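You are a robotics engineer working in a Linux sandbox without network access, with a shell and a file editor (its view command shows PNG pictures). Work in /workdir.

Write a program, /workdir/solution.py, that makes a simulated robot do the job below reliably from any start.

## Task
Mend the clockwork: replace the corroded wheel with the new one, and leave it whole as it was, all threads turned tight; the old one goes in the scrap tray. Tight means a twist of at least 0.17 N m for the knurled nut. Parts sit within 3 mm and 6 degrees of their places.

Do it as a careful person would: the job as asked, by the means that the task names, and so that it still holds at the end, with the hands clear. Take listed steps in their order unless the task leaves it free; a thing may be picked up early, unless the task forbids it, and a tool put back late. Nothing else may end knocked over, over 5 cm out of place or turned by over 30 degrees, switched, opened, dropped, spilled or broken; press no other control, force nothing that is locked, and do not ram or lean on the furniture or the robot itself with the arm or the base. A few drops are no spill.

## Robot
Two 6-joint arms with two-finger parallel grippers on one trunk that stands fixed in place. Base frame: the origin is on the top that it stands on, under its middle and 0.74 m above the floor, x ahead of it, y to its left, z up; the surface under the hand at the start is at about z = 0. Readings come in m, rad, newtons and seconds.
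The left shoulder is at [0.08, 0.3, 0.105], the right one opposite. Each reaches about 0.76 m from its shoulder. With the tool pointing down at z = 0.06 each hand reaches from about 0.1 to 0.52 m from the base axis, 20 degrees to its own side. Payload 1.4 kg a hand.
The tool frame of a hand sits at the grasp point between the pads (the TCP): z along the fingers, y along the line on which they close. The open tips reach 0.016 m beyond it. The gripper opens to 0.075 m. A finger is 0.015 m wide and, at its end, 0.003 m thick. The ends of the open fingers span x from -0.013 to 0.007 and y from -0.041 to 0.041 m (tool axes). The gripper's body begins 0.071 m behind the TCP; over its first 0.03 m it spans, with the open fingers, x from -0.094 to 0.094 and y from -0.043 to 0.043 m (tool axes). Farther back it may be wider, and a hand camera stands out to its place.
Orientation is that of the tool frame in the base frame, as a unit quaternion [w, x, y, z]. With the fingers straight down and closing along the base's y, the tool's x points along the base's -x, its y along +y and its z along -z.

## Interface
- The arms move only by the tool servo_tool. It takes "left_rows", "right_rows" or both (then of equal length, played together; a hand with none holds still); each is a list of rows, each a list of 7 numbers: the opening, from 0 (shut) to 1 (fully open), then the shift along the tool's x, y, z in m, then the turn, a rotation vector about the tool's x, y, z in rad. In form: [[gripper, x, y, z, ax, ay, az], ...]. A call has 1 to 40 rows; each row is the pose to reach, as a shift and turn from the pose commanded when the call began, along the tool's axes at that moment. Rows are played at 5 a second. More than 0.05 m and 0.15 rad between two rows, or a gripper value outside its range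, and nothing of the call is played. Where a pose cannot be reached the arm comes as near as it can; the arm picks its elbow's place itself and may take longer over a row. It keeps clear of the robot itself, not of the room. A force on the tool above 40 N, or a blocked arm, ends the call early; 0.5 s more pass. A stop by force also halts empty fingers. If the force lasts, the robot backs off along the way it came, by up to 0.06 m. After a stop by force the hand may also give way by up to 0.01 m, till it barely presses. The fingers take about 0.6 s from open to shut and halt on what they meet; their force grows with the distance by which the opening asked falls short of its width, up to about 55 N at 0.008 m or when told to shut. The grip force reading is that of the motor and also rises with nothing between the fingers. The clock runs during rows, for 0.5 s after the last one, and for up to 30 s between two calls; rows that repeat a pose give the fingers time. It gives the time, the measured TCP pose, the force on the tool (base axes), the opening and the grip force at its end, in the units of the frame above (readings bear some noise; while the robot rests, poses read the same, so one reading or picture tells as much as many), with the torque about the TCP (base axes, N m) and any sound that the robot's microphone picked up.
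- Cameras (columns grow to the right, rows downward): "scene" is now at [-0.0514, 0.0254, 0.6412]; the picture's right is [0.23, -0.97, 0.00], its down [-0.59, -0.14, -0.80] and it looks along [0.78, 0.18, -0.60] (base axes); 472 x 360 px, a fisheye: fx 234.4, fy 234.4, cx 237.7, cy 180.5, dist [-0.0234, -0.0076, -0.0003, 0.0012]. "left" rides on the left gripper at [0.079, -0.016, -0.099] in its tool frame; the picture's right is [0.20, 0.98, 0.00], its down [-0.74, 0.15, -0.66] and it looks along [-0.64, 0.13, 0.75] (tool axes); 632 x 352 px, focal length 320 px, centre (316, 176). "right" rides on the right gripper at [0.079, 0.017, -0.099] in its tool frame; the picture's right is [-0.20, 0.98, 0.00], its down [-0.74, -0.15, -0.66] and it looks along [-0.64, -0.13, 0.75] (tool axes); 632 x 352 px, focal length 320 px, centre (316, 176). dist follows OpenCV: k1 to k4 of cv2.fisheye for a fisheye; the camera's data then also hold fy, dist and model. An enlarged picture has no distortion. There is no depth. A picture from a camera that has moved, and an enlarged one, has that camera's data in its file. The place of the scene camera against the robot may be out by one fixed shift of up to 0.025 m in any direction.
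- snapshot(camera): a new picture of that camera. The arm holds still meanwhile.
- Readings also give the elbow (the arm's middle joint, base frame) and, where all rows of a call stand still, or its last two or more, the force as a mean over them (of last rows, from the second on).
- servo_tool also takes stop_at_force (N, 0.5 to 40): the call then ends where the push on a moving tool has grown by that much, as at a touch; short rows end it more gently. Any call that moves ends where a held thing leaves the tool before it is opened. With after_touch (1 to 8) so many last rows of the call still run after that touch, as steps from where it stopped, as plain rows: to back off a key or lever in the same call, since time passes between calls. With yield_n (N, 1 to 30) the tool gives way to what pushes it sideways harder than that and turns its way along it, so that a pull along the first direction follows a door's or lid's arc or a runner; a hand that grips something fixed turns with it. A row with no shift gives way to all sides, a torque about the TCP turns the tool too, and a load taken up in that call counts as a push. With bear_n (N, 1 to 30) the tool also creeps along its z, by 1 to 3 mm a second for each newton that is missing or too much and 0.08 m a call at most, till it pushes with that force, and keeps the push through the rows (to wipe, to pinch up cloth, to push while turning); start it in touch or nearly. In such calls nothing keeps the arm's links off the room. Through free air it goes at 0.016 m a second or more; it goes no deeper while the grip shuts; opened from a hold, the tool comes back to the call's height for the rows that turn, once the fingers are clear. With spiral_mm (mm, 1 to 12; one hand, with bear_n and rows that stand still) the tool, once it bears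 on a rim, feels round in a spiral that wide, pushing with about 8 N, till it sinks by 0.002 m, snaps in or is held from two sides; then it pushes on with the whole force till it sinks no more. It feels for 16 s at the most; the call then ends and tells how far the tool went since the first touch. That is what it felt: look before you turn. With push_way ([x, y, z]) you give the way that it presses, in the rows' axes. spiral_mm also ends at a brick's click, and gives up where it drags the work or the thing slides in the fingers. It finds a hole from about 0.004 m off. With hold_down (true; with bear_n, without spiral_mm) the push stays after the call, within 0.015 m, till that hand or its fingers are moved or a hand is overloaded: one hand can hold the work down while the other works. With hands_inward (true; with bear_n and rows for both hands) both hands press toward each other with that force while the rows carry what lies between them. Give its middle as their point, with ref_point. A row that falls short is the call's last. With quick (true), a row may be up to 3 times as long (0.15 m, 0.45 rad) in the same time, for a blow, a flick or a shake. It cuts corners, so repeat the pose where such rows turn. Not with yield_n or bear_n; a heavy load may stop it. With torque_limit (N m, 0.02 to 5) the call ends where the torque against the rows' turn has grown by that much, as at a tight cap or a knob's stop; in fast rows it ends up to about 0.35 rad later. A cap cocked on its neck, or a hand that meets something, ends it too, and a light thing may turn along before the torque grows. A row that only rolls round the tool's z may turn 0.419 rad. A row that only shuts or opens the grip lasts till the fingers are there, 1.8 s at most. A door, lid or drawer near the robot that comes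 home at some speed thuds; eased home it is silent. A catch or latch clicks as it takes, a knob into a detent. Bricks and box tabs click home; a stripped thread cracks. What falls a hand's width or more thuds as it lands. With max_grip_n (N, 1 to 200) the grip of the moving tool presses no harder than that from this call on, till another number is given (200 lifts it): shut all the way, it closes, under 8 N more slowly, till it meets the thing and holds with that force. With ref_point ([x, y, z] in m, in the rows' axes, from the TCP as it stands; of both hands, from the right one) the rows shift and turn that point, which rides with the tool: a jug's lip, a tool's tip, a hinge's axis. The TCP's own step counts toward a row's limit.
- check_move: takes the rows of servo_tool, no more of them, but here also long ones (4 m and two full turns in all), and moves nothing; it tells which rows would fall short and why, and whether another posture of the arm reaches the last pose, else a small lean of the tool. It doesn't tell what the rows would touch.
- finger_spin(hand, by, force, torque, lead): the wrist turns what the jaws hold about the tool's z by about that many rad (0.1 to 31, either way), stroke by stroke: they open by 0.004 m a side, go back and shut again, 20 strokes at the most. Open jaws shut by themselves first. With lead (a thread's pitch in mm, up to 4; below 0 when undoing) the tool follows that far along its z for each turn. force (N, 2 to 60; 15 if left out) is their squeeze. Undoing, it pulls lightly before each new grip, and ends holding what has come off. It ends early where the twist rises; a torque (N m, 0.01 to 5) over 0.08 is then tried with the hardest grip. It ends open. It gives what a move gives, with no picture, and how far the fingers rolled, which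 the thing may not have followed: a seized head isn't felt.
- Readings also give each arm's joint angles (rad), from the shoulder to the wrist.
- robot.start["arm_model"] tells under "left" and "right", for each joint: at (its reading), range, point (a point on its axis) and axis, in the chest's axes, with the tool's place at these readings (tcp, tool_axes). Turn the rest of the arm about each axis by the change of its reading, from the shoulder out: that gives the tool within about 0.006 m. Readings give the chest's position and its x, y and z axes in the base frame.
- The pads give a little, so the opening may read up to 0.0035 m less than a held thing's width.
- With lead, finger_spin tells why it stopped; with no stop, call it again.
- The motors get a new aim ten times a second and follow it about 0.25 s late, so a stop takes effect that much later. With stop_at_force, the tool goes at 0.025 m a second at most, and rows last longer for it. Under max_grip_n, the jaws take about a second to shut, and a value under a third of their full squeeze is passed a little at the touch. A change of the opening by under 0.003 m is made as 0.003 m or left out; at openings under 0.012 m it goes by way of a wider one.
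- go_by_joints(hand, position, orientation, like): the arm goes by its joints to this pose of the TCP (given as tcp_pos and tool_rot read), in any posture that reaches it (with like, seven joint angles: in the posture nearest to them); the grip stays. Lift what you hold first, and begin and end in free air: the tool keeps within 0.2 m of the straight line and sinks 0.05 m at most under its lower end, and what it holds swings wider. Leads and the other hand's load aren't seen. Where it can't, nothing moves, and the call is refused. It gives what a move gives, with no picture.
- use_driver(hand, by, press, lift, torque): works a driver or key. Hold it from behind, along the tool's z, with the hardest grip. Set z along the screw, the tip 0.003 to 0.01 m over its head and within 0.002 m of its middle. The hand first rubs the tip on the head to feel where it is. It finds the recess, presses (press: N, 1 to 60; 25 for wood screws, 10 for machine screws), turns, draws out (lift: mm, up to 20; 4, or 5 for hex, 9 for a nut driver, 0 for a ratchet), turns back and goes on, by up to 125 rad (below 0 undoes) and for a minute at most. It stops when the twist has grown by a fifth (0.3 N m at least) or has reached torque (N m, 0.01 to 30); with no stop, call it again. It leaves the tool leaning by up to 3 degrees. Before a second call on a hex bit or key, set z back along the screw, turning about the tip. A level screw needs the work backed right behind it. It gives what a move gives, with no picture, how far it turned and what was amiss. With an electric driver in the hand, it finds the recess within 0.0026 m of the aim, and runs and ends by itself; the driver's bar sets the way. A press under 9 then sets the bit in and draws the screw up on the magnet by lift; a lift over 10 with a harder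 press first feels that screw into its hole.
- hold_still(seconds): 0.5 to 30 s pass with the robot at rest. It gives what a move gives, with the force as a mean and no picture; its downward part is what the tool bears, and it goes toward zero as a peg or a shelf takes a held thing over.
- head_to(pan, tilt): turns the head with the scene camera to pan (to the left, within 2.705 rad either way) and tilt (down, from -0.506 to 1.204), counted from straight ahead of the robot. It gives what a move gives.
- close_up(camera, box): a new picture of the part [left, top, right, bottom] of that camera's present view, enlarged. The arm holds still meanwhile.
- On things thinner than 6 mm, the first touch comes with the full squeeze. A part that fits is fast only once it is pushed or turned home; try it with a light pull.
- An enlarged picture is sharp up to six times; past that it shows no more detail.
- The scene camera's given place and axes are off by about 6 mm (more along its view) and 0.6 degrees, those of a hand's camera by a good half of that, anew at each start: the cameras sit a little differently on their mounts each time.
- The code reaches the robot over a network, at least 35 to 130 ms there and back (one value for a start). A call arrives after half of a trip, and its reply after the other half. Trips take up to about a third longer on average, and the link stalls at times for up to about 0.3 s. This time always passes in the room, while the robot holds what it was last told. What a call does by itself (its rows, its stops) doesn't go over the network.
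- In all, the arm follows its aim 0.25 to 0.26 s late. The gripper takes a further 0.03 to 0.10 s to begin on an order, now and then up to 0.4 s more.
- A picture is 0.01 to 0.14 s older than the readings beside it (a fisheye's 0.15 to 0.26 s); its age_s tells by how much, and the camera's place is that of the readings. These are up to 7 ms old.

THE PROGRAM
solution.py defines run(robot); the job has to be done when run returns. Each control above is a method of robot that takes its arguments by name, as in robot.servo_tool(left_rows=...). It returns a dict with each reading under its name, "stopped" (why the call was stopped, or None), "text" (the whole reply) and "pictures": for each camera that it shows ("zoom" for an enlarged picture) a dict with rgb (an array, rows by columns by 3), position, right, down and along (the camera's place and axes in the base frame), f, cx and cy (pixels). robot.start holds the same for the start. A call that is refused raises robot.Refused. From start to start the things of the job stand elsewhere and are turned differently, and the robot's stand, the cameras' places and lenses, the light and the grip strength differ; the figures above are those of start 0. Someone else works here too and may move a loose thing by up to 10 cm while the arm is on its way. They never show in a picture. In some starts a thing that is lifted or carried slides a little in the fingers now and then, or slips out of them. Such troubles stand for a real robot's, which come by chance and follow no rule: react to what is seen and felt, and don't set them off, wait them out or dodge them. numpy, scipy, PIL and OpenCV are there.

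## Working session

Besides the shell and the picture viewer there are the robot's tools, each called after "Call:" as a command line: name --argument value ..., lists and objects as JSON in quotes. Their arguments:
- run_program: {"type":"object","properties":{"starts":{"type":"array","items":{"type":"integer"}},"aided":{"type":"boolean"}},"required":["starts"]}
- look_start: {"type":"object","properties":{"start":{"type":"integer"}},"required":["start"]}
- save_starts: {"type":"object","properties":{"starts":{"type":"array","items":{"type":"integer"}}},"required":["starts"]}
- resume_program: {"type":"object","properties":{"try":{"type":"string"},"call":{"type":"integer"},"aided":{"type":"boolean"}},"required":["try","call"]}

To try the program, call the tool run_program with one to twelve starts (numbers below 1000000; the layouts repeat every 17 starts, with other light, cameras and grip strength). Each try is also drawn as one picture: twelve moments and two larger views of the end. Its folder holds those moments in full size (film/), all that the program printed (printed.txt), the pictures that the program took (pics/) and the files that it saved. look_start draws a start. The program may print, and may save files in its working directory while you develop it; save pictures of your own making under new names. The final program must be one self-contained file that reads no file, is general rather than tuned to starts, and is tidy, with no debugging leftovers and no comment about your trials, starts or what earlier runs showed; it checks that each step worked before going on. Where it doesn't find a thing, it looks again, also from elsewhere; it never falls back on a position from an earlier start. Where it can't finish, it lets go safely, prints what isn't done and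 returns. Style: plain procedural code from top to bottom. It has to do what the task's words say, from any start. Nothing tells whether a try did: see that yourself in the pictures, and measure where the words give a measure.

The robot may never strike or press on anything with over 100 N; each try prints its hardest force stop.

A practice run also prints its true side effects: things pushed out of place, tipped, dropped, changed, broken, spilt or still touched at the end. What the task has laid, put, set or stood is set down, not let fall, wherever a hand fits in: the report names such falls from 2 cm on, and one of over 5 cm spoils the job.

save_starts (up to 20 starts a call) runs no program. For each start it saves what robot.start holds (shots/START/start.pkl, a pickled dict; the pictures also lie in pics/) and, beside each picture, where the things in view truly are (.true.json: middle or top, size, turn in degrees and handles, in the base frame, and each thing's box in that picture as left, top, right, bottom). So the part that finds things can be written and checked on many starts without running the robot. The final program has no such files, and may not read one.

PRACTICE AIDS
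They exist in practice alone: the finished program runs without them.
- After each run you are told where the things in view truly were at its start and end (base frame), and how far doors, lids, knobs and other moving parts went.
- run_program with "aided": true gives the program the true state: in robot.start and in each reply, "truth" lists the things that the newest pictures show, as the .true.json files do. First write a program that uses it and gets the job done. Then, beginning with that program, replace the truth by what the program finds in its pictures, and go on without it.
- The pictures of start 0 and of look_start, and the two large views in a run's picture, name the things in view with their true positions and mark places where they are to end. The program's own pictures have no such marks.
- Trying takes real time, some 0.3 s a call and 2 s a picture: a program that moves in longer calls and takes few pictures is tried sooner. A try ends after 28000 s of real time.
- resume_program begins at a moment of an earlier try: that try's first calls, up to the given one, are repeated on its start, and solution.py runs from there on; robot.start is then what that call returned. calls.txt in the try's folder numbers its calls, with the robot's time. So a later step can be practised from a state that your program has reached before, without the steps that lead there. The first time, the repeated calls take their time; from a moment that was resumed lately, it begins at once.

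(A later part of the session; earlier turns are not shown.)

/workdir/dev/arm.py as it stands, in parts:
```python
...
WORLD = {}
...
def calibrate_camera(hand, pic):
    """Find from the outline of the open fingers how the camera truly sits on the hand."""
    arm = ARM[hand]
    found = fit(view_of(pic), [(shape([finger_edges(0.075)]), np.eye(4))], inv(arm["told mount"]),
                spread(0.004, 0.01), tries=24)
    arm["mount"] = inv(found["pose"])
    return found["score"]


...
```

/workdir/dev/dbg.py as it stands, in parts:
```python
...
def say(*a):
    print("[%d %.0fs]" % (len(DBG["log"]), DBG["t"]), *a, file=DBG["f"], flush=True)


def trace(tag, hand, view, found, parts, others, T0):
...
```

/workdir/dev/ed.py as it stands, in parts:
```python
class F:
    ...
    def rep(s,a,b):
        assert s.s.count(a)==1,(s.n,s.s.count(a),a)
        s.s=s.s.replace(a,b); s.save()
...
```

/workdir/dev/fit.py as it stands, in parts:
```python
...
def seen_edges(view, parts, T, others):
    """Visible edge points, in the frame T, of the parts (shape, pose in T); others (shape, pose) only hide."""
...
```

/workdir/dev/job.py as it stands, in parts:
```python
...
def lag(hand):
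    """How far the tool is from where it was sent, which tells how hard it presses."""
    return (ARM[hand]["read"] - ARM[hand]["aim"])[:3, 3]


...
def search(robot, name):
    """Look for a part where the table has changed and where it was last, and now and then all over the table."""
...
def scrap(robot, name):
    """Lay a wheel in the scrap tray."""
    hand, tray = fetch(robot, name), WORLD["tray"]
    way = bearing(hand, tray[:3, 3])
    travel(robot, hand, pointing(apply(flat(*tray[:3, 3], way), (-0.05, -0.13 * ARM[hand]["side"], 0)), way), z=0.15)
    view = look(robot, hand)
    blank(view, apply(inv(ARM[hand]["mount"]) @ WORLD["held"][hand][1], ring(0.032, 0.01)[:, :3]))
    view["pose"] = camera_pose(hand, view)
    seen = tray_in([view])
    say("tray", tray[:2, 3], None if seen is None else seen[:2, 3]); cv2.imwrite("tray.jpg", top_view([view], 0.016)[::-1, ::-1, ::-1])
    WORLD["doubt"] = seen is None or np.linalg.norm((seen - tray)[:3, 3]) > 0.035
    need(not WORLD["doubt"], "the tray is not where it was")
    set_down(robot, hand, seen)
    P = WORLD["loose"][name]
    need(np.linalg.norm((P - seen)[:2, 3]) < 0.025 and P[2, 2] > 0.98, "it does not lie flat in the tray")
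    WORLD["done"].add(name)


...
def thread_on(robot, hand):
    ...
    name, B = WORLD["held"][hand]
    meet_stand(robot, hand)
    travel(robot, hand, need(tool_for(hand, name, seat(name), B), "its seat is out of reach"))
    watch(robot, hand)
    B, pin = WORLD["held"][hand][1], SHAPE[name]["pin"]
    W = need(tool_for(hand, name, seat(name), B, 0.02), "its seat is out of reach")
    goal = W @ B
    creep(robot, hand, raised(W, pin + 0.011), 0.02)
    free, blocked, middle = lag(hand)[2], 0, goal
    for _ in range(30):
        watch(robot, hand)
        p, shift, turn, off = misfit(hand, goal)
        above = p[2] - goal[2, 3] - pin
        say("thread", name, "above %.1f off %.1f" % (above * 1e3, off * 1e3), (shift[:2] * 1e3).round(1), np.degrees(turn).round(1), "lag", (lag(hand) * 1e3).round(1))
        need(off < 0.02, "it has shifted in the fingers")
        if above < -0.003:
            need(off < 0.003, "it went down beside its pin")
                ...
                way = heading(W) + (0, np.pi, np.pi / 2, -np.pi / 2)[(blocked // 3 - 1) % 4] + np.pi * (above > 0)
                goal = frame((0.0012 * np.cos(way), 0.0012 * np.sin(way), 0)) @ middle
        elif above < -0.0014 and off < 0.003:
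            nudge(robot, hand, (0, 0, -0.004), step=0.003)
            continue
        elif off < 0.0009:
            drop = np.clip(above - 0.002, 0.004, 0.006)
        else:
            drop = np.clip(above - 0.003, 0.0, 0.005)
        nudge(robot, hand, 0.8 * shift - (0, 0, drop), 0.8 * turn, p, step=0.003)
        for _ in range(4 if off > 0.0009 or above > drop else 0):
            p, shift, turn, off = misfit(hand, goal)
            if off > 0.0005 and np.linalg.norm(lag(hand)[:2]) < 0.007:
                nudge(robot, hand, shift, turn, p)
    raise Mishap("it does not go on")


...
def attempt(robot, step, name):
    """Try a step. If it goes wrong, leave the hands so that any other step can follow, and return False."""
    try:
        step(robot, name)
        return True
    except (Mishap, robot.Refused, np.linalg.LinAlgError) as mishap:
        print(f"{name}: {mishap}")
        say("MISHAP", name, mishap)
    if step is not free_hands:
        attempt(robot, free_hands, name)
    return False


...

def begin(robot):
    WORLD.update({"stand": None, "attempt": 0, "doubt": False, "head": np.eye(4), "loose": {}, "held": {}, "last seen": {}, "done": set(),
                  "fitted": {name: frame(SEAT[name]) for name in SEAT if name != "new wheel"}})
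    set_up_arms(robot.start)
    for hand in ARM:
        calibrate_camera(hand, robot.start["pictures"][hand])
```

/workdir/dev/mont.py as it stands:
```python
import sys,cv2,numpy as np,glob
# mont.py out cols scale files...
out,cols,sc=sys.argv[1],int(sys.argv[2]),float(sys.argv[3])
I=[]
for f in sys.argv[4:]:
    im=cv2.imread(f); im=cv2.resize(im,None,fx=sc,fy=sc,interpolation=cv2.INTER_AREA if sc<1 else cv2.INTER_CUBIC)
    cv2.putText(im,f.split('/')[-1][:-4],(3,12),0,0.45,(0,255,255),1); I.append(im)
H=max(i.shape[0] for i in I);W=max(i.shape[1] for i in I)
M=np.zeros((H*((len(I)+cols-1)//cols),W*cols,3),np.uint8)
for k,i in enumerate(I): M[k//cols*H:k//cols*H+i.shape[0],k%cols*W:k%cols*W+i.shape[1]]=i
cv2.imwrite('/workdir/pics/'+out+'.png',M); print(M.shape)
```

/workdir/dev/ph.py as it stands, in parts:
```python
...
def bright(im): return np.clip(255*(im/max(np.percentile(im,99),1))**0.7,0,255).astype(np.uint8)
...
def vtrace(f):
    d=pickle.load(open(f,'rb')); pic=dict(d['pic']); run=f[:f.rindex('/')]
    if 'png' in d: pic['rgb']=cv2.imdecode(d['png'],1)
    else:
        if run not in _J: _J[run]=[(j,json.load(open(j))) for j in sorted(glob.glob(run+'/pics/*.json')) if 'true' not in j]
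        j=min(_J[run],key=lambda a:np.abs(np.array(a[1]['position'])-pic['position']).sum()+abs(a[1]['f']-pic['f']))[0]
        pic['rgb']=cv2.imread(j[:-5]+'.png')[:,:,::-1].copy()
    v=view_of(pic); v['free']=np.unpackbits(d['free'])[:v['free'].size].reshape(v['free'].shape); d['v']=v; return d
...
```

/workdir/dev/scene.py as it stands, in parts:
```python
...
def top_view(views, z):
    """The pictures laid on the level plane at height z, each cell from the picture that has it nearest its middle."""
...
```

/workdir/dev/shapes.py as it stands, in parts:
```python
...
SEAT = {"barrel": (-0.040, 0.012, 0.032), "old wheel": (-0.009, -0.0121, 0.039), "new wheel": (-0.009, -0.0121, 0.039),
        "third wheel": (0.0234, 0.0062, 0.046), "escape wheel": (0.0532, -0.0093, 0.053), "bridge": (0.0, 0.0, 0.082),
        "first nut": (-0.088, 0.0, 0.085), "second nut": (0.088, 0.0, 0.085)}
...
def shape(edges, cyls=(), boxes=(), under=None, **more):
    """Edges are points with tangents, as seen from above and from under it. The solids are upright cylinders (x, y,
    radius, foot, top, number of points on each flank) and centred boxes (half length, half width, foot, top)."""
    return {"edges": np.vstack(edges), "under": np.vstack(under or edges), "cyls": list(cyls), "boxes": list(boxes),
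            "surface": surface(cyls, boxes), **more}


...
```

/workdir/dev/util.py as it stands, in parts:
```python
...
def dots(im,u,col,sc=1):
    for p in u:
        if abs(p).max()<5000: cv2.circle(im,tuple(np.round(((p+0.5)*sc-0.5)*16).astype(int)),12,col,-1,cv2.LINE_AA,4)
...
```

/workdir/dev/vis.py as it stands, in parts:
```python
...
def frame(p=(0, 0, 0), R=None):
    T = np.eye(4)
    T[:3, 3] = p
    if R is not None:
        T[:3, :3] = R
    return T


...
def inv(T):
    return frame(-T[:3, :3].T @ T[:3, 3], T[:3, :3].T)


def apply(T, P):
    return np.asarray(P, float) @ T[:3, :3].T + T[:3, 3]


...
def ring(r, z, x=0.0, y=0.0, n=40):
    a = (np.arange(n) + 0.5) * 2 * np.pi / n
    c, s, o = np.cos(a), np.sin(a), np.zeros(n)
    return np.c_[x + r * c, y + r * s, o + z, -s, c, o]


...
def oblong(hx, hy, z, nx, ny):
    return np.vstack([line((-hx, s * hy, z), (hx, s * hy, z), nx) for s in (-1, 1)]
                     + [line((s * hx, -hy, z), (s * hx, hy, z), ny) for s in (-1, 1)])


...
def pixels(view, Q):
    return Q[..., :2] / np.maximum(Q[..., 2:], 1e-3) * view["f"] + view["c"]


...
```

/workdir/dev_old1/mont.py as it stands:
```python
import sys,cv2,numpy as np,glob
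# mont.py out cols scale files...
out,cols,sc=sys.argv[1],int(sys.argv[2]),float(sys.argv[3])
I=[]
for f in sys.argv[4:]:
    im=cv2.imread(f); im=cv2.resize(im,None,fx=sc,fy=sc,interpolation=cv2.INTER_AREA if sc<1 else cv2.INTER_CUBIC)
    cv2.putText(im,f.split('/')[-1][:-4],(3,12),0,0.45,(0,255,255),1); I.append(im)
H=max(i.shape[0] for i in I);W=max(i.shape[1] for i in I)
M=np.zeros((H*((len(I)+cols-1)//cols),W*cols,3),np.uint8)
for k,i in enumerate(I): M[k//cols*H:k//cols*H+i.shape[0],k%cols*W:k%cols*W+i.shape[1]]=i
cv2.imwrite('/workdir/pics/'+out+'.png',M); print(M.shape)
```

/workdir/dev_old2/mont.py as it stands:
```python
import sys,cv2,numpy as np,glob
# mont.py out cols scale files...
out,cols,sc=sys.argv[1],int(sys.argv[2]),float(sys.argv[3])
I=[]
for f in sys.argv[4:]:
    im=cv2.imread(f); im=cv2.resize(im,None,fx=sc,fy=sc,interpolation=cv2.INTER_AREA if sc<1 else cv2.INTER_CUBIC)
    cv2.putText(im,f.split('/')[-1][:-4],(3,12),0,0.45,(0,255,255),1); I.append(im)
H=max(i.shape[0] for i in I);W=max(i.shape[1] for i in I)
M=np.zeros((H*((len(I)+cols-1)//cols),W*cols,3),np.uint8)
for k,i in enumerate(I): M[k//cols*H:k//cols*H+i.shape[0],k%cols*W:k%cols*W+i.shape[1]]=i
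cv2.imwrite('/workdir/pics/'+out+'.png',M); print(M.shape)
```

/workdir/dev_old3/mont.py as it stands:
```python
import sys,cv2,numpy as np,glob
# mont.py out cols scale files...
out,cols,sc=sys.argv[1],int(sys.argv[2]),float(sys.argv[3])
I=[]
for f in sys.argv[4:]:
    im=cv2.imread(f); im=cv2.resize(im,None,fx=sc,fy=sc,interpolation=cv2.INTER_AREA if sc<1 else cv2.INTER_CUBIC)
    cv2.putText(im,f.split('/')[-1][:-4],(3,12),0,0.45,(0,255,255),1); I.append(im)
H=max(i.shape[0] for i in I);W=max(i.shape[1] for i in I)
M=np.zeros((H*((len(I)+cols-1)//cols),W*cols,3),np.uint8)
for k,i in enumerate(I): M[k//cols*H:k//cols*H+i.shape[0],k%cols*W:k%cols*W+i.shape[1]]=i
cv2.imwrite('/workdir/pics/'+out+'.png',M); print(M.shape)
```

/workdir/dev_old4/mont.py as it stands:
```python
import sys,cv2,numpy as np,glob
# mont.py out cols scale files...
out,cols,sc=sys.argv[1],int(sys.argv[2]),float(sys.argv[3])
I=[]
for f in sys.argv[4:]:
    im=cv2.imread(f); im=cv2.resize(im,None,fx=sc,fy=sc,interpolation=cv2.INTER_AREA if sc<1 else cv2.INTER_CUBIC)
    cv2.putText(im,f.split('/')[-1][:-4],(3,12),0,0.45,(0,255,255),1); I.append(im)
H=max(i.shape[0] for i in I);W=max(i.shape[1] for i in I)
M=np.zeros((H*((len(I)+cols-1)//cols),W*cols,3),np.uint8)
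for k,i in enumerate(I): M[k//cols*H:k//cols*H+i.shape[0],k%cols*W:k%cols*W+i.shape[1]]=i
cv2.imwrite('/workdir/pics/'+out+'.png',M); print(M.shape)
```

```bash
cd /workdir; python3 dev/mont.py m 2 1.0 runs/027_start83/v16[89].jpg runs/027_start83/v24[12].jpg
```

```text
(704, 1264, 3)
```

View /workdir/pics/m.png

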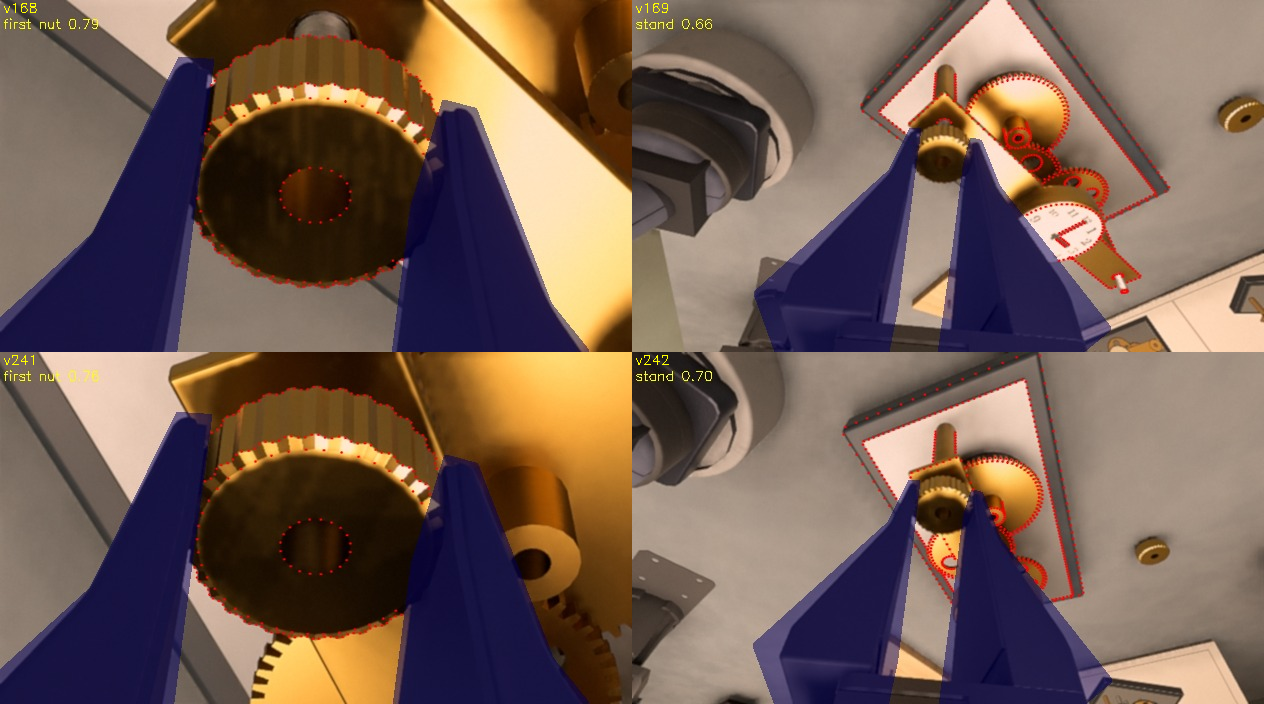

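```bash
cd /workdir/dev; cat > t_z.py <<'E'
from ph import *
def big(v,parts,T,others,c,half,k=5):
    x0,y0=int(c[0]-half),int(max(c[1]-half,0))
    im=cv2.resize(bright(v['rgb'])[y0:y0+2*half,x0:x0+2*half],None,fx=k,fy=k,interpolation=cv2.INTER_CUBIC)
    E=seen_edges(v,parts,T,others); u=(pixels(v,apply(T,E[:,:3]))-(x0,y0)+0.5)*k-0.5
    for p in u: cv2.circle(im,tuple(np.round(p).astype(int)),1,(255,0,0),-1)
    return im
d=vtrace('/workdir/runs/027_start83/v169.pkl'); T=d['found']['pose']
a=big(d['v'],d['parts'],T,d['others'],(318,100),55)
e=vtrace('/workdir/runs/027_start83/v168.pkl'); v=e['v']
im=bright(v['rgb']).copy()
for r,z in ((0.003,0.085),(0.0036,0.0848),(0.003,0.0918),(0.002,0.0963)):
    dots(im,pixels(v,apply(T,ring(r,z,-0.088,0)[:,:3])),(0,255,0))
dots(im,pixels(v,apply(T,oblong(0.0999,0.0119,0.0848,200,30)[:,:3])),(0,255,255))
im=cv2.resize(im[:176,140:460],None,fx=2.2,fy=2.2,interpolation=cv2.INTER_CUBIC)
M=np.zeros((550,550+im.shape[1],3),np.uint8); M[:a.shape[0],:550]=a; M[:im.shape[0],550:]=im
cv2.imwrite('/workdir/pics/m.png',M[:,:,::-1]); print(np.sqrt(np.diag(d['found']['cov']))*1e3)
E
python3 t_z.py
```

```text
[0.1502 0.0995 0.1644 1.4317 1.1976 1.0114]
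```

View /workdir/pics/m.png

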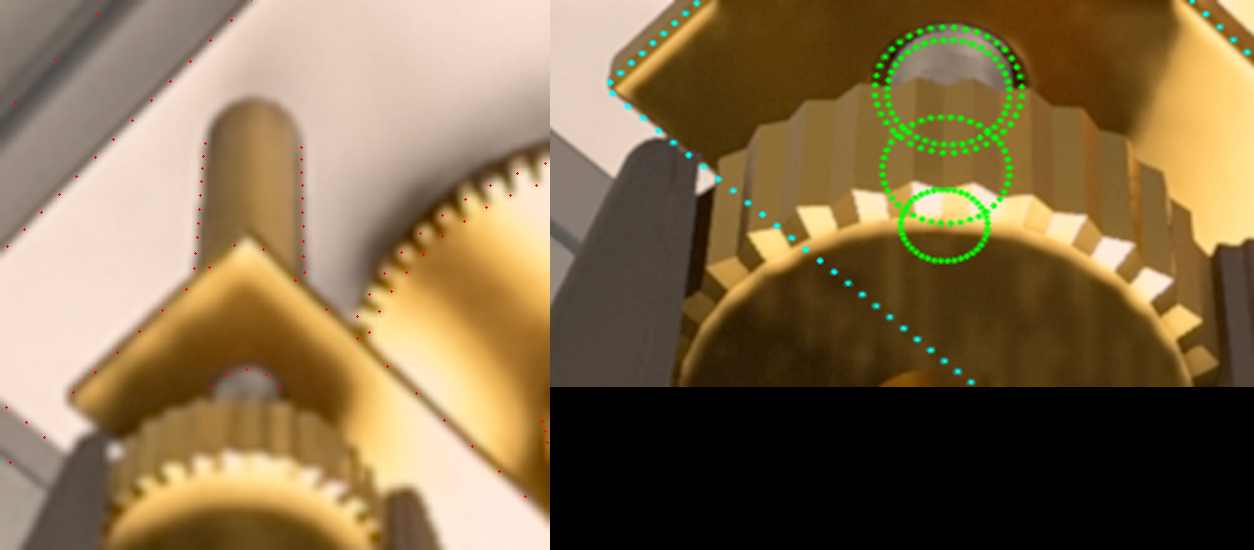

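```bash
cd /workdir; python3 - <<'E'
import glob,re,collections
S=collections.defaultdict(list)
for f in sorted(glob.glob('runs/02[3-7]_*/trace.txt')):
    seq=[];name=None
    for l in open(f):
        m=re.search(r'thread (.*) above (\S+) off (\S+)',l)
        if m: name=m[1]; seq.append((float(m[2]),float(m[3])))
        elif '=====' in l and seq:
            S[name.split()[-1] if 'nut' in name else name].append((len(seq),sum(abs(a)<0.5 for a,o in seq),f[5:16],[o for a,o in seq if abs(a)<0.5][:6])); seq=[]
for n,v in S.items():
    print(n,len(v),'iters',sorted(collections.Counter(x[0] for x in v).items()))
    for x in v:
        if x[1]>=3 or x[0]>11: print('   ',x)
E
```

```text
new wheel 39 iters [(4, 7), (5, 22), (6, 8), (11, 1), (12, 1)]
    (12, 6, '024_start62', [0.9, 0.7, 0.7, 0.2, 0.5, 2.5])
third wheel 37 iters [(4, 11), (5, 15), (6, 10), (7, 1)]
escape wheel 38 iters [(4, 10), (5, 17), (6, 5), (7, 3), (10, 1), (11, 1), (12, 1)]
    (12, 3, '027_start83', [0.9, 0.8, 1.2])
bridge 36 iters [(4, 8), (5, 13), (6, 7), (7, 6), (8, 1), (10, 1)]
    (7, 3, '025_start67', [1.2, 1.1, 1.2])
    (8, 3, '026_start75', [1.1, 1.0, 1.5])
nut 60 iters [(4, 9), (5, 25), (6, 11), (7, 3), (8, 1), (10, 1), (11, 1), (15, 2), (16, 1), (17, 1), (18, 2), (22, 1), (30, 1), (32, 1)]
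    (7, 3, '024_start59', [0.7, 1.7, 1.2])
    (32, 5, '024_start62', [1.3, 0.9, 0.4, 0.9, 0.8])
    (22, 2, '026_start70', [0.1, 0.2])
    (15, 4, '026_start71', [0.6, 0.6, 0.5, 0.4])
    (18, 10, '026_start76', [1.5, 0.9, 1.0, 0.9, 0.5, 0.9])
    (15, 0, '026_start76', [])
    (17, 6, '026_start78', [0.5, 1.5, 1.3, 0.5, 0.6, 0.6])
    (16, 10, '027_start80', [0.6, 0.5, 0.4, 0.7, 0.7, 0.8])
    (30, 18, '027_start83', [0.2, 0.3, 0.3, 0.4, 0.2, 0.3])
    (18, 1, '027_start86', [1.9])
```

```bash
cd /workdir; for r in 027_start80 026_start70 026_start76 027_start86; do echo $r; grep -E "thread .* nut" runs/$r/trace.txt | sed -E 's/thread (first|second) nut//; s/\[[-0-9. ]*\] lag/lag/' | cut -c1-90 | awk '{printf "%s | ", $0; if (NR%2==0) print ""}'; echo; done
```

```text
027_start80
[420 545s]  above 11.3 off 1.8 [-1.2  1.4] lag [ 1.7 -1.3  0.3] | [424 547s]  above 4.7 off 1.0 [-0.3 -1. ] lag [ 2.6 -1.  -0.9] | 
[429 551s]  above 2.6 off 0.8 [ 0.8 -0.2] lag [ 2.1 -0.9 -0.9] | [432 552s]  above -0.8 off 0.9 [0.8 0.3] lag [ 1.8 -1.1 -0. ] | 
[435 554s]  above -4.5 off 1.1 [ 0.8 -0.7] lag [ 1.3 -0.4  0.3] | [490 656s]  above 11.9 off 4.9 [-3.9  2.9] lag [ 3.9 -2.1  0.6] | 
[493 658s]  above 5.1 off 0.5 [-0.5  0.1] lag [ 3.6 -1.9 -0.9] | [500 664s]  above 1.4 off 0.8 [ 0.1 -0.8] lag [ 2.  -1.5 -0.9] | 
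[503 665s]  above 0.1 off 0.6 [-0.  -0.6] lag [ 2.1 -1.1  1.7] | [506 667s]  above 0.1 off 0.5 [-0.  -0.5] lag [ 2.5 -1.   5.6] | 
[509 669s]  above 0.1 off 0.4 [-0.  -0.4] lag [ 2.5 -0.6  5.6] | [512 670s]  above -0.0 off 0.7 [-0.1 -0.6] lag [ 2.6 -0.5  7.5] | 
[517 674s]  above 3.5 off 1.2 [-1.1 -0.4] lag [ 1.9 -2.7 -0.4] | [521 676s]  above 2.4 off 0.8 [-0.   0.8] lag [ 2.2 -2.2 -0.8] | 
[524 678s]  above -0.3 off 0.7 [0.1 0.7] lag [ 2.1 -2.7  0.6] | [527 680s]  above -0.3 off 0.8 [0.1 0.8] lag [ 2.  -3.4  4.5] | 
[530 682s]  above -0.0 off 0.8 [0.3 0.7] lag [ 1.7 -3.9  8.5] | [533 683s]  above -0.0 off 0.8 [0.3 0.8] lag [ 1.3 -4.4  8.7] | 
[536 685s]  above -0.1 off 0.8 [0.5 0.6] lag [ 0.7 -4.6 10.6] | [543 690s]  above -0.1 off 0.4 [-0.2 -0.3] lag [ 1.8 -3.1 -0.4] | 
[546 692s]  above -4.0 off 0.5 [ 0.4 -0.4] lag [ 1.6 -2.8 -0.4] | 
026_start70
[417 452s]  above 10.5 off 1.0 [-0.7  0.7] lag [ 0.3 -0.5 -0.4] | [420 454s]  above 5.5 off 0.6 [0.6 0.2] lag [-0.2 -0.3 -0.6] | 
[425 457s]  above 0.7 off 0.7 [0.7 0.2] lag [ 0.1 -0.  -1.7] | [428 458s]  above -2.8 off 0.6 [0.3 0.6] lag [-0.4 -0.5 -1.1] | 
[431 460s]  above -4.4 off 0.9 [0.8 0.4] lag [-0.3 -0.3  1.4] | [485 554s]  above 6.7 off 0.9 [0.6 0.5] lag [ 0.4 -1.  -4.6] | 
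[492 559s]  above 6.3 off 0.8 [-0.7 -0.4] lag [ 0.4  0.8 -2.1] | [499 564s]  above 3.9 off 1.9 [-1.7  0.8] lag [ 1.3  0.5 -0.6] | 
[504 566s]  above 0.6 off 0.1 [-0.1  0. ] lag [ 2.   0.2 -2.7] | [507 568s]  above 0.3 off 0.1 [0.1 0. ] lag [1.7 0.  0.9] | 
[510 569s]  above 0.3 off 0.2 [ 0.1 -0. ] lag [ 1.6 -0.   0.7] | [513 570s]  above -1.9 off 0.9 [ 0.9 -0. ] lag [0.6 0.2 0.3] | 
[517 573s]  above 9.2 off 0.2 [-0.2  0.1] lag [ 0.4  1.  -0.5] | [524 578s]  above 1.4 off 0.3 [0.3 0. ] lag [ 1.4  0.3 -2.8] | 
[527 579s]  above 0.7 off 0.3 [-0.2 -0.3] lag [1.6 0.4 0.3] | [530 581s]  above 1.1 off 0.1 [0.1 0. ] lag [1.6 0.3 0.5] | 
[533 582s]  above 1.4 off 0.5 [0.3 0.4] lag [ 1.1 -0.   4.7] | [536 583s]  above 1.2 off 0.5 [0.4 0.4] lag [ 1.2 -0.2  6.5] | 
[542 588s]  above 5.6 off 0.4 [-0.   0.4] lag [ 1.  -0.3 -1.1] | [549 592s]  above 1.7 off 0.6 [-0.3  0.4] lag [ 0.9 -0.1 -0.9] | 
[552 593s]  above 1.2 off 0.7 [-0.3  0.6] lag [ 1.2 -0.5  2.3] | [555 595s]  above 1.1 off 1.0 [-0.5  0.8] lag [ 1.3 -1.2  6.2] | 
[562 599s]  above 1.0 off 0.7 [-0.5  0.4] lag [ 4.6 -3.6  6.3] | [565 601s]  above 1.0 off 0.8 [-0.4  0.3] lag [ 5.  -3.7  8.4] | 
[570 604s]  above 4.8 off 2.2 [-1.3 -1.8] lag [ 1.3  2.  -0. ] | [575 607s]  above -0.6 off 0.2 [ 0.  -0.2] lag [ 1.5  1.8 -3.2] | 
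[578 608s]  above -3.8 off 0.5 [ 0.3 -0.4] lag [ 1.   2.  -2.4] | 
026_start76
[384 426s]  above 9.9 off 2.4 [ 1.7 -1.7] lag [-0.8  2.2 -1.2] | [387 427s]  above 5.8 off 0.3 [0.1 0.3] lag [-0.6  2.  -0.3] | 
[393 431s]  above 1.9 off 0.4 [-0.3  0.1] lag [-1.   0.7  0.2] | [396 432s]  above 0.3 off 1.5 [-1.2 -1. ] lag [0.2 1.8 2.3] | 
[402 436s]  above 0.3 off 0.9 [-0.8 -0.3] lag [1.6 3.7 2.3] | [405 438s]  above -0.1 off 1.0 [-0.4 -0.6] lag [1.5 3.8 6. ] | 
[412 442s]  above -0.0 off 0.9 [-0.9 -0.3] lag [2.7 2.7 4.9] | [419 446s]  above 0.1 off 0.5 [-0.5 -0.2] lag [4.5 2.6 6. ] | 
[424 450s]  above 5.2 off 1.7 [ 1.5 -0.8] lag [-0.1  1.6 -0.2] | [431 454s]  above 1.4 off 0.8 [-0.8  0.3] lag [-0.2  0.7 -1.1] | 
[434 456s]  above -0.1 off 0.9 [-0.9  0.2] lag [0.1 1.1 1.4] | [437 457s]  above -0.3 off 0.7 [-0.7  0.2] lag [0.3 0.8 5.2] | 
[440 459s]  above -0.1 off 0.8 [-0.7  0.3] lag [0.4 0.3 5.4] | [443 460s]  above -0.2 off 0.8 [-0.8  0.3] lag [ 0.8 -0.1  7.2] | 
[450 465s]  above 2.9 off 0.1 [0.1 0.1] lag [ 1.1  0.4 -1.5] | [453 466s]  above 0.4 off 0.9 [0.1 0.9] lag [ 1.1 -0.1 -0. ] | 
[456 468s]  above -2.6 off 1.0 [ 0.3 -0.9] lag [0.7 0.8 0.8] | [459 470s]  above -4.8 off 1.5 [ 0.8 -1.2] lag [0.  1.2 2.6] | 
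[514 563s]  above 12.1 off 0.5 [ 0.4 -0.3] lag [-0.3  0.7  0.6] | [521 568s]  above 4.2 off 1.3 [0.8 1.1] lag [-0.3  1.  -1.3] | 
[524 569s]  above 3.6 off 0.2 [-0.1  0.2] lag [-0.2  1.2 -0.5] | [527 571s]  above 1.6 off 1.0 [-1.  -0.3] lag [0.7 1.7 1.3] | 
[534 575s]  above 1.8 off 0.8 [-0.8 -0.2] lag [3.4 2.8 1.8] | [537 577s]  above 1.7 off 0.6 [-0.5 -0.1] lag [3.6 3.  5.6] | 
[540 578s]  above 1.6 off 1.5 [-1.  -0.5] lag [3.5 3.1 9. ] | [547 582s]  above 1.6 off 1.0 [-0.9 -0.3] lag [5.5 3.4 7.7] | 
[552 585s]  above 1.5 off 0.5 [-0.4 -0.3] lag [6.3 3.4 9. ] | [559 590s]  above 1.8 off 1.8 [ 1.7 -0.3] lag [-0.1  1.4 -1.7] | 
[564 593s]  above 2.6 off 0.3 [ 0.1 -0.3] lag [-1.6  0.8 -0.8] | [567 595s]  above 1.6 off 2.2 [-1.4 -1.6] lag [-0.4  2.6  2.1] | 
[574 599s]  above 1.8 off 1.2 [-0.5 -0.9] lag [4.4 4.5 2.4] | [581 603s]  above -1.6 off 0.8 [0.4 0.7] lag [ 1.2  1.2 -0.7] | 
[584 605s]  above -3.0 off 1.1 [0.5 1. ] lag [1.2 0.9 1.9] | 
027_start86
[387 452s]  above 9.3 off 1.9 [0.9 1.6] lag [-0.7 -1.8 -1.6] | [394 457s]  above 3.8 off 0.7 [-0.2  0.7] lag [-2.1 -1.6 -1.7] | 
[397 458s]  above 1.1 off 1.7 [-1.7  0.2] lag [-0.4 -1.6 -0.2] | [401 461s]  above -0.9 off 0.6 [-0.5  0.3] lag [ 0.4 -1.4 -1.9] | 
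[404 463s]  above -1.1 off 0.7 [-0.6  0.2] lag [ 0.8 -2.   2. ] | [407 465s]  above -0.7 off 1.0 [-0.6  0.2] lag [ 1.2 -1.7  5.9] | 
[412 468s]  above -0.8 off 0.4 [-0.4 -0.2] lag [ 2.9 -1.9  6.9] | [415 470s]  above -5.8 off 1.1 [ 1.1 -0.2] lag [ 2.2 -1.7  4.2] | 
[470 585s]  above 9.8 off 18.4 [-15.5   7.4] lag [12.5 -7.1  0.2] | [473 587s]  above 3.1 off 4.2 [ 3.7 -1.7] lag [ 6.7 -4.  -2.9] | 
[476 589s]  above 6.5 off 1.1 [-0.   1.1] lag [ 7.2 -4.8  0.4] | [480 592s]  above 2.4 off 2.8 [-1.5  2.4] lag [ 6.9 -5.1 -0.1] | 
[483 593s]  above 0.8 off 1.7 [1.6 0.3] lag [ 5.7 -4.5 -2.2] | [487 596s]  above 3.0 off 3.4 [-1.6  2.9] lag [ 6.3 -6.6 -0.2] | 
[490 597s]  above 0.3 off 1.9 [ 1.6 -0.8] lag [ 5.2 -5.  -3.3] | [495 600s]  above 3.2 off 2.5 [-2.1  1.3] lag [ 5.9 -4.8 -1.1] | 
[498 602s]  above 0.5 off 0.3 [ 0.1 -0.3] lag [ 5.4 -4.4 -3.9] | [501 604s]  above -1.0 off 1.9 [ 1.4 -1. ] lag [ 4.4 -3.5 -2. ] | 
[508 609s]  above 0.6 off 1.5 [ 0.8 -1.2] lag [ 1.7 -0.2 -2.1] | [515 614s]  above 2.6 off 1.0 [-0.9 -0.4] lag [ 4.3 -1.2 -1.3] | 
[522 619s]  above 4.1 off 1.5 [0.  1.5] lag [ 3.8 -1.8 -1.2] | [529 624s]  above 3.4 off 1.4 [1.2 0.6] lag [ 3.1 -2.2 -2. ] | 
[533 626s]  above 3.9 off 0.4 [0.4 0.1] lag [ 1.6 -2.  -1.7] | [536 628s]  above 3.2 off 0.4 [-0.4  0.1] lag [ 2.  -2.3  1.3] | 
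[539 630s]  above -2.9 off 1.4 [ 1.3 -0.4] lag [ 1.1 -1.8 -0.9] | [542 632s]  above -4.1 off 1.2 [ 1.1 -0.4] lag [ 1.2 -1.5  1.5] | 
```

```bash
cd /workdir; python3 - <<'E'
import glob,re
for f in sorted(glob.glob('runs/02[67]_*/trace.txt')):
    out=[];cur=[];fast=[]
    for l in open(f):
        m=re.search(r'\] fast .* M \[\s*(\S+)\s+(\S+)\s+([-\d.]+)\s*\]',l)
        if m: fast.append(float(m[3]))
        m=re.search(r'torque (\S+) lag (\S+)',l)
        if m: cur.append(m[1][1:])
        if '=====' in l and cur: out.append('free %.2f: '%sorted(fast)[len(fast)//2]+' '.join(cur[-9:])); cur=[];fast=[]
    print(f[14:16],' || '.join(out))
E
```

```text
70 free 0.07: .21 .21 .22 .21 .38 .23 .31 .32 .51 || free 0.07: .27 .38 .25 .40 .40 .35 .43
71 free 0.07: .23 .25 .23 .30 .30 .27 .55 .42 .42 || free 0.06: .18 .25 .25 .30 .46 .42
72 free 0.06: .24 .32 .35 .25 .30 .25 .19 .32 .52 || free 0.05: .46 .40 .29 .23 .23 .34 .38 .25 .42
73 free 0.08: .16 .19 .22 .41 .25 .36 .37 .50 || free 0.06: .19 .22 .26 .43 .41 .46
74 free 0.07: .34 .38 .29 .39 .28 .28 .31 .37 .46 || free 0.06: .24 .34 .24 .30 .39 .39 .51
75 free 0.06: .26 .23 .20 .26 .36 .22 .35 .41 .45 || free 0.08: .21 .23 .40 .28 .34 .44
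76 free 0.07: .18 .20 .34 .26 .28 .29 .36 .32 .57 || free 0.07: .19 .31 .33 .28 .26 .29 .46
77 free 0.06: .34 .33 .27 .19 .20 .32 .27 .35 .45 || free 0.06: .26 .38 .22 .27 .34 .34 .40 .39 .41
78 free 0.05: .37 .32 .35 .41 .21 .27 .30 .39 .45 || free 0.05: .13 .25 .26 .32 .34 .40 .48
79 free 0.05: .18 .27 .21 .29 .30 .31 .46 .39 .47 || free 0.04: .17 .20 .40 .29 .36 .48
80 free 0.07: .14 .25 .38 .34 .33 .34 .38 .35 || free 0.07: .15 .15 .21 .27 .28 .39 .33 .44
81 free 0.06: .27 .25 .30 .26 .28 .27 .34 .35 .43 || free 0.05: .36 .34 .36 .32 .41 .51
82 free 0.07: .18 .21 .22 .32 .24 .30 .30 .53 || free 0.09: .36 .40 .33 .40 .54
83 free 0.08: .23 .25 .30 .28 .30 .33 .41 .33 .46 || free 0.08: .19 .18 .28 .29 .37 .40 .35 .40 .47
84 free 0.06: .29 .34 .25 .25 .20 .23 .40 .36 .48 || free 0.06: .25 .17 .25 .41 .51
85 free 0.07: .25 .36 .28 .44 || free 0.06: .18 .29 .30 .29 .42 .32 .58
86 free 0.07: .18 .19 .19 .16 .38 .29 .27 .46 || free 0.05: .19 .23 .32 .28 .37 .37 .39 .39 .39
91 free 0.05: .36 .30 .29 .36 .31 .37 .40 .40 .58 || free 0.08: .20 .19 .31 .29 .34 .48
```

```bash
cd /workdir/dev; cat lg.py; grep -E "^\[(44[5-9]|45[0-9]|46[0-9]|47[0-6]) " ../runs/027_start86/trace.txt | cut -c1-200 | tail -22; python3 lg.py 027_start86 left 460 482
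```

```text
import pickle,sys,numpy as np
np.set_printoptions(precision=4,suppress=True,linewidth=200)
L=pickle.load(open(f'/workdir/runs/{sys.argv[1]}/log.pkl','rb')); h=sys.argv[2]
for n,name,k,r,t in L[int(sys.argv[3])-1:int(sys.argv[4])]:
    if name in('close_up','snapshot','check_move'): continue
    rows=k.get(h+'_rows'); 
    print(n,name,'%.1f'%r['time_s'],len(rows) if rows else '',(np.array(rows[-1])*[75,1e3,1e3,1e3,57.3,57.3,57.3]).round(1) if rows else '','->',(np.array(r[h+'_tcp_pos'])*1e3).round(1),'F',r[h+'_wrist_force'],'w',r[h+'_grip_width'],r['stopped'] or '')
[447 563s] v164 first nut  s 0.75 n 262 d [-0.5 -0.7 -0.6] [ 0.3 -0.6  3.3]
[447 563s] nut [-0.8  0.4 -0.6]
[447 563s] ===== put_back second nut 0
[449 565s] check_move every row is in reach
[449 565s] take second nut left [-0.002   0.      0.0195  3.1147 -0.4101 -0.    ] aside 0.15
[451 567s] v165 second nut  s 0.72 n 263 d [-2.  -0.5 -1.7] [0.4 1.  0.3]
[453 570s] v166 second nut  s 0.82 n 263 d [ 1.6 -0.4  0.8] [ 0.1 -0.4 11.2]
[455 572s] v167 second nut  s 0.83 n 263 d [ 0.1 -0.9 -0.1] [0.1 0.1 0.1]
[457 574s] v168 second nut  s 0.75 n 263 d [ 0.8 -0.2  0.2] [ 0.1 -0.  11.2]
[461 578s] shut on second nut left stand-frame [  78.5 -123.1   20.7] lag [ 1.9 -0.6 -1.6] tilt [-0.1 -1.3] q6 0.17 F [ 0.4  0.  -0.1] M [ 0.01 -0.06 -0.02] w 0.0236
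[463 579s] v169 second nut  s 0.80 n 185 d [0.3 0.  0. ] [-0.4 -0.2 11. ]
[466 582s] v170 second nut  s 0.82 n 185 d [ 0.2 -0.1  0.2] [-0.1 -0.1 11.2]
[467 582s] v171 stand left s 0.66 n 552 d [2.3 1.4 0.4] [ 0.4 -0.5  0.3]
[469 585s] v172 second nut  s 0.76 n 185 d [-0.   0.1 -0.1] [-0.  -0.2 -0. ]
[470 585s] v173 stand left s 0.71 n 270 d [ 0.4 -2.2  0.7] [-0.2  0.1 -0.4]
[470 585s] thread second nut above 9.8 off 18.4 [-15.5   7.4] [ 1.6  1.7 -0. ] lag [12.5 -7.1  0.2]
[472 587s] v174 second nut  s 0.77 n 186 d [ 0.1 -0.2  0.3] [-0.1 -0.1  0. ]
[473 587s] v175 stand left s 0.66 n 379 d [0.1 0.1 0. ] [-0.  -0.1 -0. ]
[473 587s] thread second nut above 3.1 off 4.2 [ 3.7 -1.7] [-0.1 -0.1 -0. ] lag [ 6.7 -4.  -2.9]
[475 589s] v176 second nut  s 0.76 n 185 d [-0.   0.  -0.1] [ 0.1  0.1 11.2]
[476 589s] v177 stand left s 0.71 n 367 d [-0.1  0.  -0.4] [-0.1  0.1  0.1]
[476 589s] thread second nut above 6.5 off 1.1 [-0.   1.1] [ 0.  0. -0.] lag [ 7.2 -4.8  0.4]
460 servo_tool 576.8 1 [39.  -1.3 -0.7 -1.4  0.  -0.  -0. ] -> [249.   38.7  20.9] F [0.5, -0.4, -0.2] w 0.0385 
461 servo_tool 577.8 1 [0. 0. 0. 0. 0. 0. 0.] -> [249.2  38.8  20.9] F [0.4, 0.0, -0.1] w 0.0236 
462 servo_tool 579.2 4 [  0.   -4.2   0.7 -31.3   0.2   0.4  -0.6] -> [250.4  38.2  51.3] F [0.4, 0.4, -0.6] w 0.0236 
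464 servo_tool 580.9 3 [  0.   -7.3  -0.5 -86.   -0.2   0.4  -0.4] -> [251.5  38.1 139.6] F [-2.8, 3.5, -2.9] w 0.0236 
465 servo_tool 582.4 4 [  0.  -87.6  85.3   4.7  -0.9  -5.6 -26.7] -> [374.6  42.9 141.8] F [-4.9, 3.5, -3.4] w 0.0236 
468 servo_tool 584.7 4 [ 0.  -0.  -1.2 14.5 -0.6  5.  22.7] -> [386.5  32.6 126.9] F [6.0, -4.1, 2.1] w 0.0236 
471 servo_tool 587.1 5 [ 0.  12.9 -3.7  3.7 -0.1  1.9  0.1] -> [368.6  40.7 119.1] F [2.1, -1.5, -0.1] w 0.0236 
474 servo_tool 588.8 2 [ 0.  -3.4  0.5 -0.   0.  -0.1  0. ] -> [372.   38.2 122.5] F [-2.3, 2.5, -1.5] w 0.0236 
477 servo_tool 590.6 2 [ 0.   0.7  0.4  3.4  0.1 -0.   0. ] -> [369.8  40.2 118.8] F [0.4, 0.5, 1.0] w 0.0236 
478 servo_tool 591.5 1 [ 0.  -2.5  0.5  0.   0.   0.   0. ] -> [373.9  37.4 118.7] F [-4.2, 3.2, -2.4] w 0.0236 
481 servo_tool 593.1 1 [ 0.   2.1  0.5 -0.2  0.1  0.   0. ] -> [371.4  39.8 116.7] F [2.1, -2.0, 0.4] w 0.0236 
```

```bash
cd /workdir/dev; python3 - <<'E'
from ed import F
j=F('job.py')
j.rep('''    say("tray", tray[:2, 3], None if seen is None else seen[:2, 3]); cv2.imwrite("tray.jpg", top_view([view], 0.016)[::-1, ::-1, ::-1])
''','''    say("tray", tray[:2, 3], None if seen is None else seen[:2, 3])
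''')
j.rep("free, blocked, middle = lag(hand)[2], 0, goal","free, blocked, middle = max(lag(hand)[2], -0.002), 0, goal")
j.rep("drop = np.clip(above - 0.003, 0.0, 0.005)","drop = np.clip(above - 0.003 - 0.3 * off, 0.0, 0.005)")
j.rep("except (Mishap, robot.Refused, np.linalg.LinAlgError) as mishap:","except (Mishap, robot.Refused, ArithmeticError, LookupError, ValueError, cv2.error) as mishap:")
j.rep('''def begin(robot):
    WORLD.update({"stand": None, "attempt": 0, "doubt": False, "head": np.eye(4), "loose": {}, "held": {}, "last seen": {}, "done": set(),
                  "fitted": {name: frame(SEAT[name]) for name in SEAT if name != "new wheel"}})
''','''def begin(robot):
    WORLD.clear()
    WORLD.update({"stand": None, "head": np.eye(4), "attempt": 0, "doubt": False, "loose": {}, "held": {}, "last seen": {},
                  "done": set(), "fitted": {name: frame(SEAT[name]) for name in SEAT if name != "new wheel"}})
''')
a=F('arm.py')
a.rep('''    arm["mount"] = inv(found["pose"])
    return found["score"]
''','''    arm["mount"] = inv(found["pose"])
''')
E
grep -n -E "\b(say|state|trace|checkpoint)\(" vis.py fit.py shapes.py arm.py scene.py plan.py job.py | cut -c1-110; grep -n '"force"\|force=' *.py | grep -v "^e[0-9]" | cut -c1-120; awk 'length>130 {print FILENAME": "FNR": "length}' vis.py fit.py shapes.py arm.py scene.py plan.py job.py
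```

```text
arm.py:261:    trace("stand", hand, view, found, movement_parts(), held_part(hand), T0)
arm.py:278:    trace(name, "", view, found, parts, others, T0)
job.py:127:        say("audit", name, "%.2f" % found["score"], found["count"])
job.py:143:        trace("head stand", "", view, found, movement_parts(), (), T0)
job.py:208:        trace("id %.2f " % found["even"] + name, hand, view, found, [(SHAPE[name], np.eye(4))], oth
job.py:234:    say("search", name, "last", last, "suspects", np.round(suspects, 3).tolist())
job.py:239:    say("found", name, untwist(P), "stand", untwist(WORLD["stand"]), "tray", WORLD["tray"][:2, 3])
job.py:311:    state(hand, "shut on " + name)
job.py:326:            say("take", name, hand, untwist(inv(W) @ P), "aside %.2f" % wrapped(heading(W) - bearin
job.py:358:        state(taker, "shut on " + name)
job.py:399:        state(hand, "down")
job.py:406:    say("set down", name, untwist(WORLD["loose"][name]))
job.py:434:    say("tray", tray[:2, 3], None if seen is None else seen[:2, 3])
job.py:478:        say("thread", name, "above %.1f off %.1f" % (above * 1e3, off * 1e3), (shift[:2] * 1e3).rou
job.py:512:        state(hand, "pressed")
job.py:520:    say("seated", name, ((inv(seat(name)) @ P)[:3, 3] * 1e3).round(1), np.degrees(P[:2, 2]).round(1
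job.py:561:    say("nut", ((camera @ found["pose"] - seat(name))[:3, 3] * 1e3).round(1))
job.py:582:        state(hand, "height %.1f" % (height * 1e3))
job.py:586:            state(hand, "pull")
job.py:603:    state(hand, "slow to %.2f of %.2f" % (way, a))
job.py:607:        say("torque %.2f lag %.3f" % (twist_felt(hand), rotvec((ARM[hand]["read"] @ inv(ARM[hand]["
job.py:641:            state(hand, "fast")
job.py:718:        say("MISHAP", name, mishap)
arm.py:31:                   force=np.array(reply[hand + "_wrist_force"]), moment=np.array(reply[hand + "_moment"]))
dbg.py:51:        "tilt", np.degrees(W[:2, 2]).round(1), "q6 %.2f" % a["q"][5], "F", a["force"], "M", a["moment"], "w", 
vis.py: 74: 131
shapes.py: 49: 139
shapes.py: 60: 158
scene.py: 90: 139
job.py: 196: 132
job.py: 275: 131
job.py: 478: 167
```

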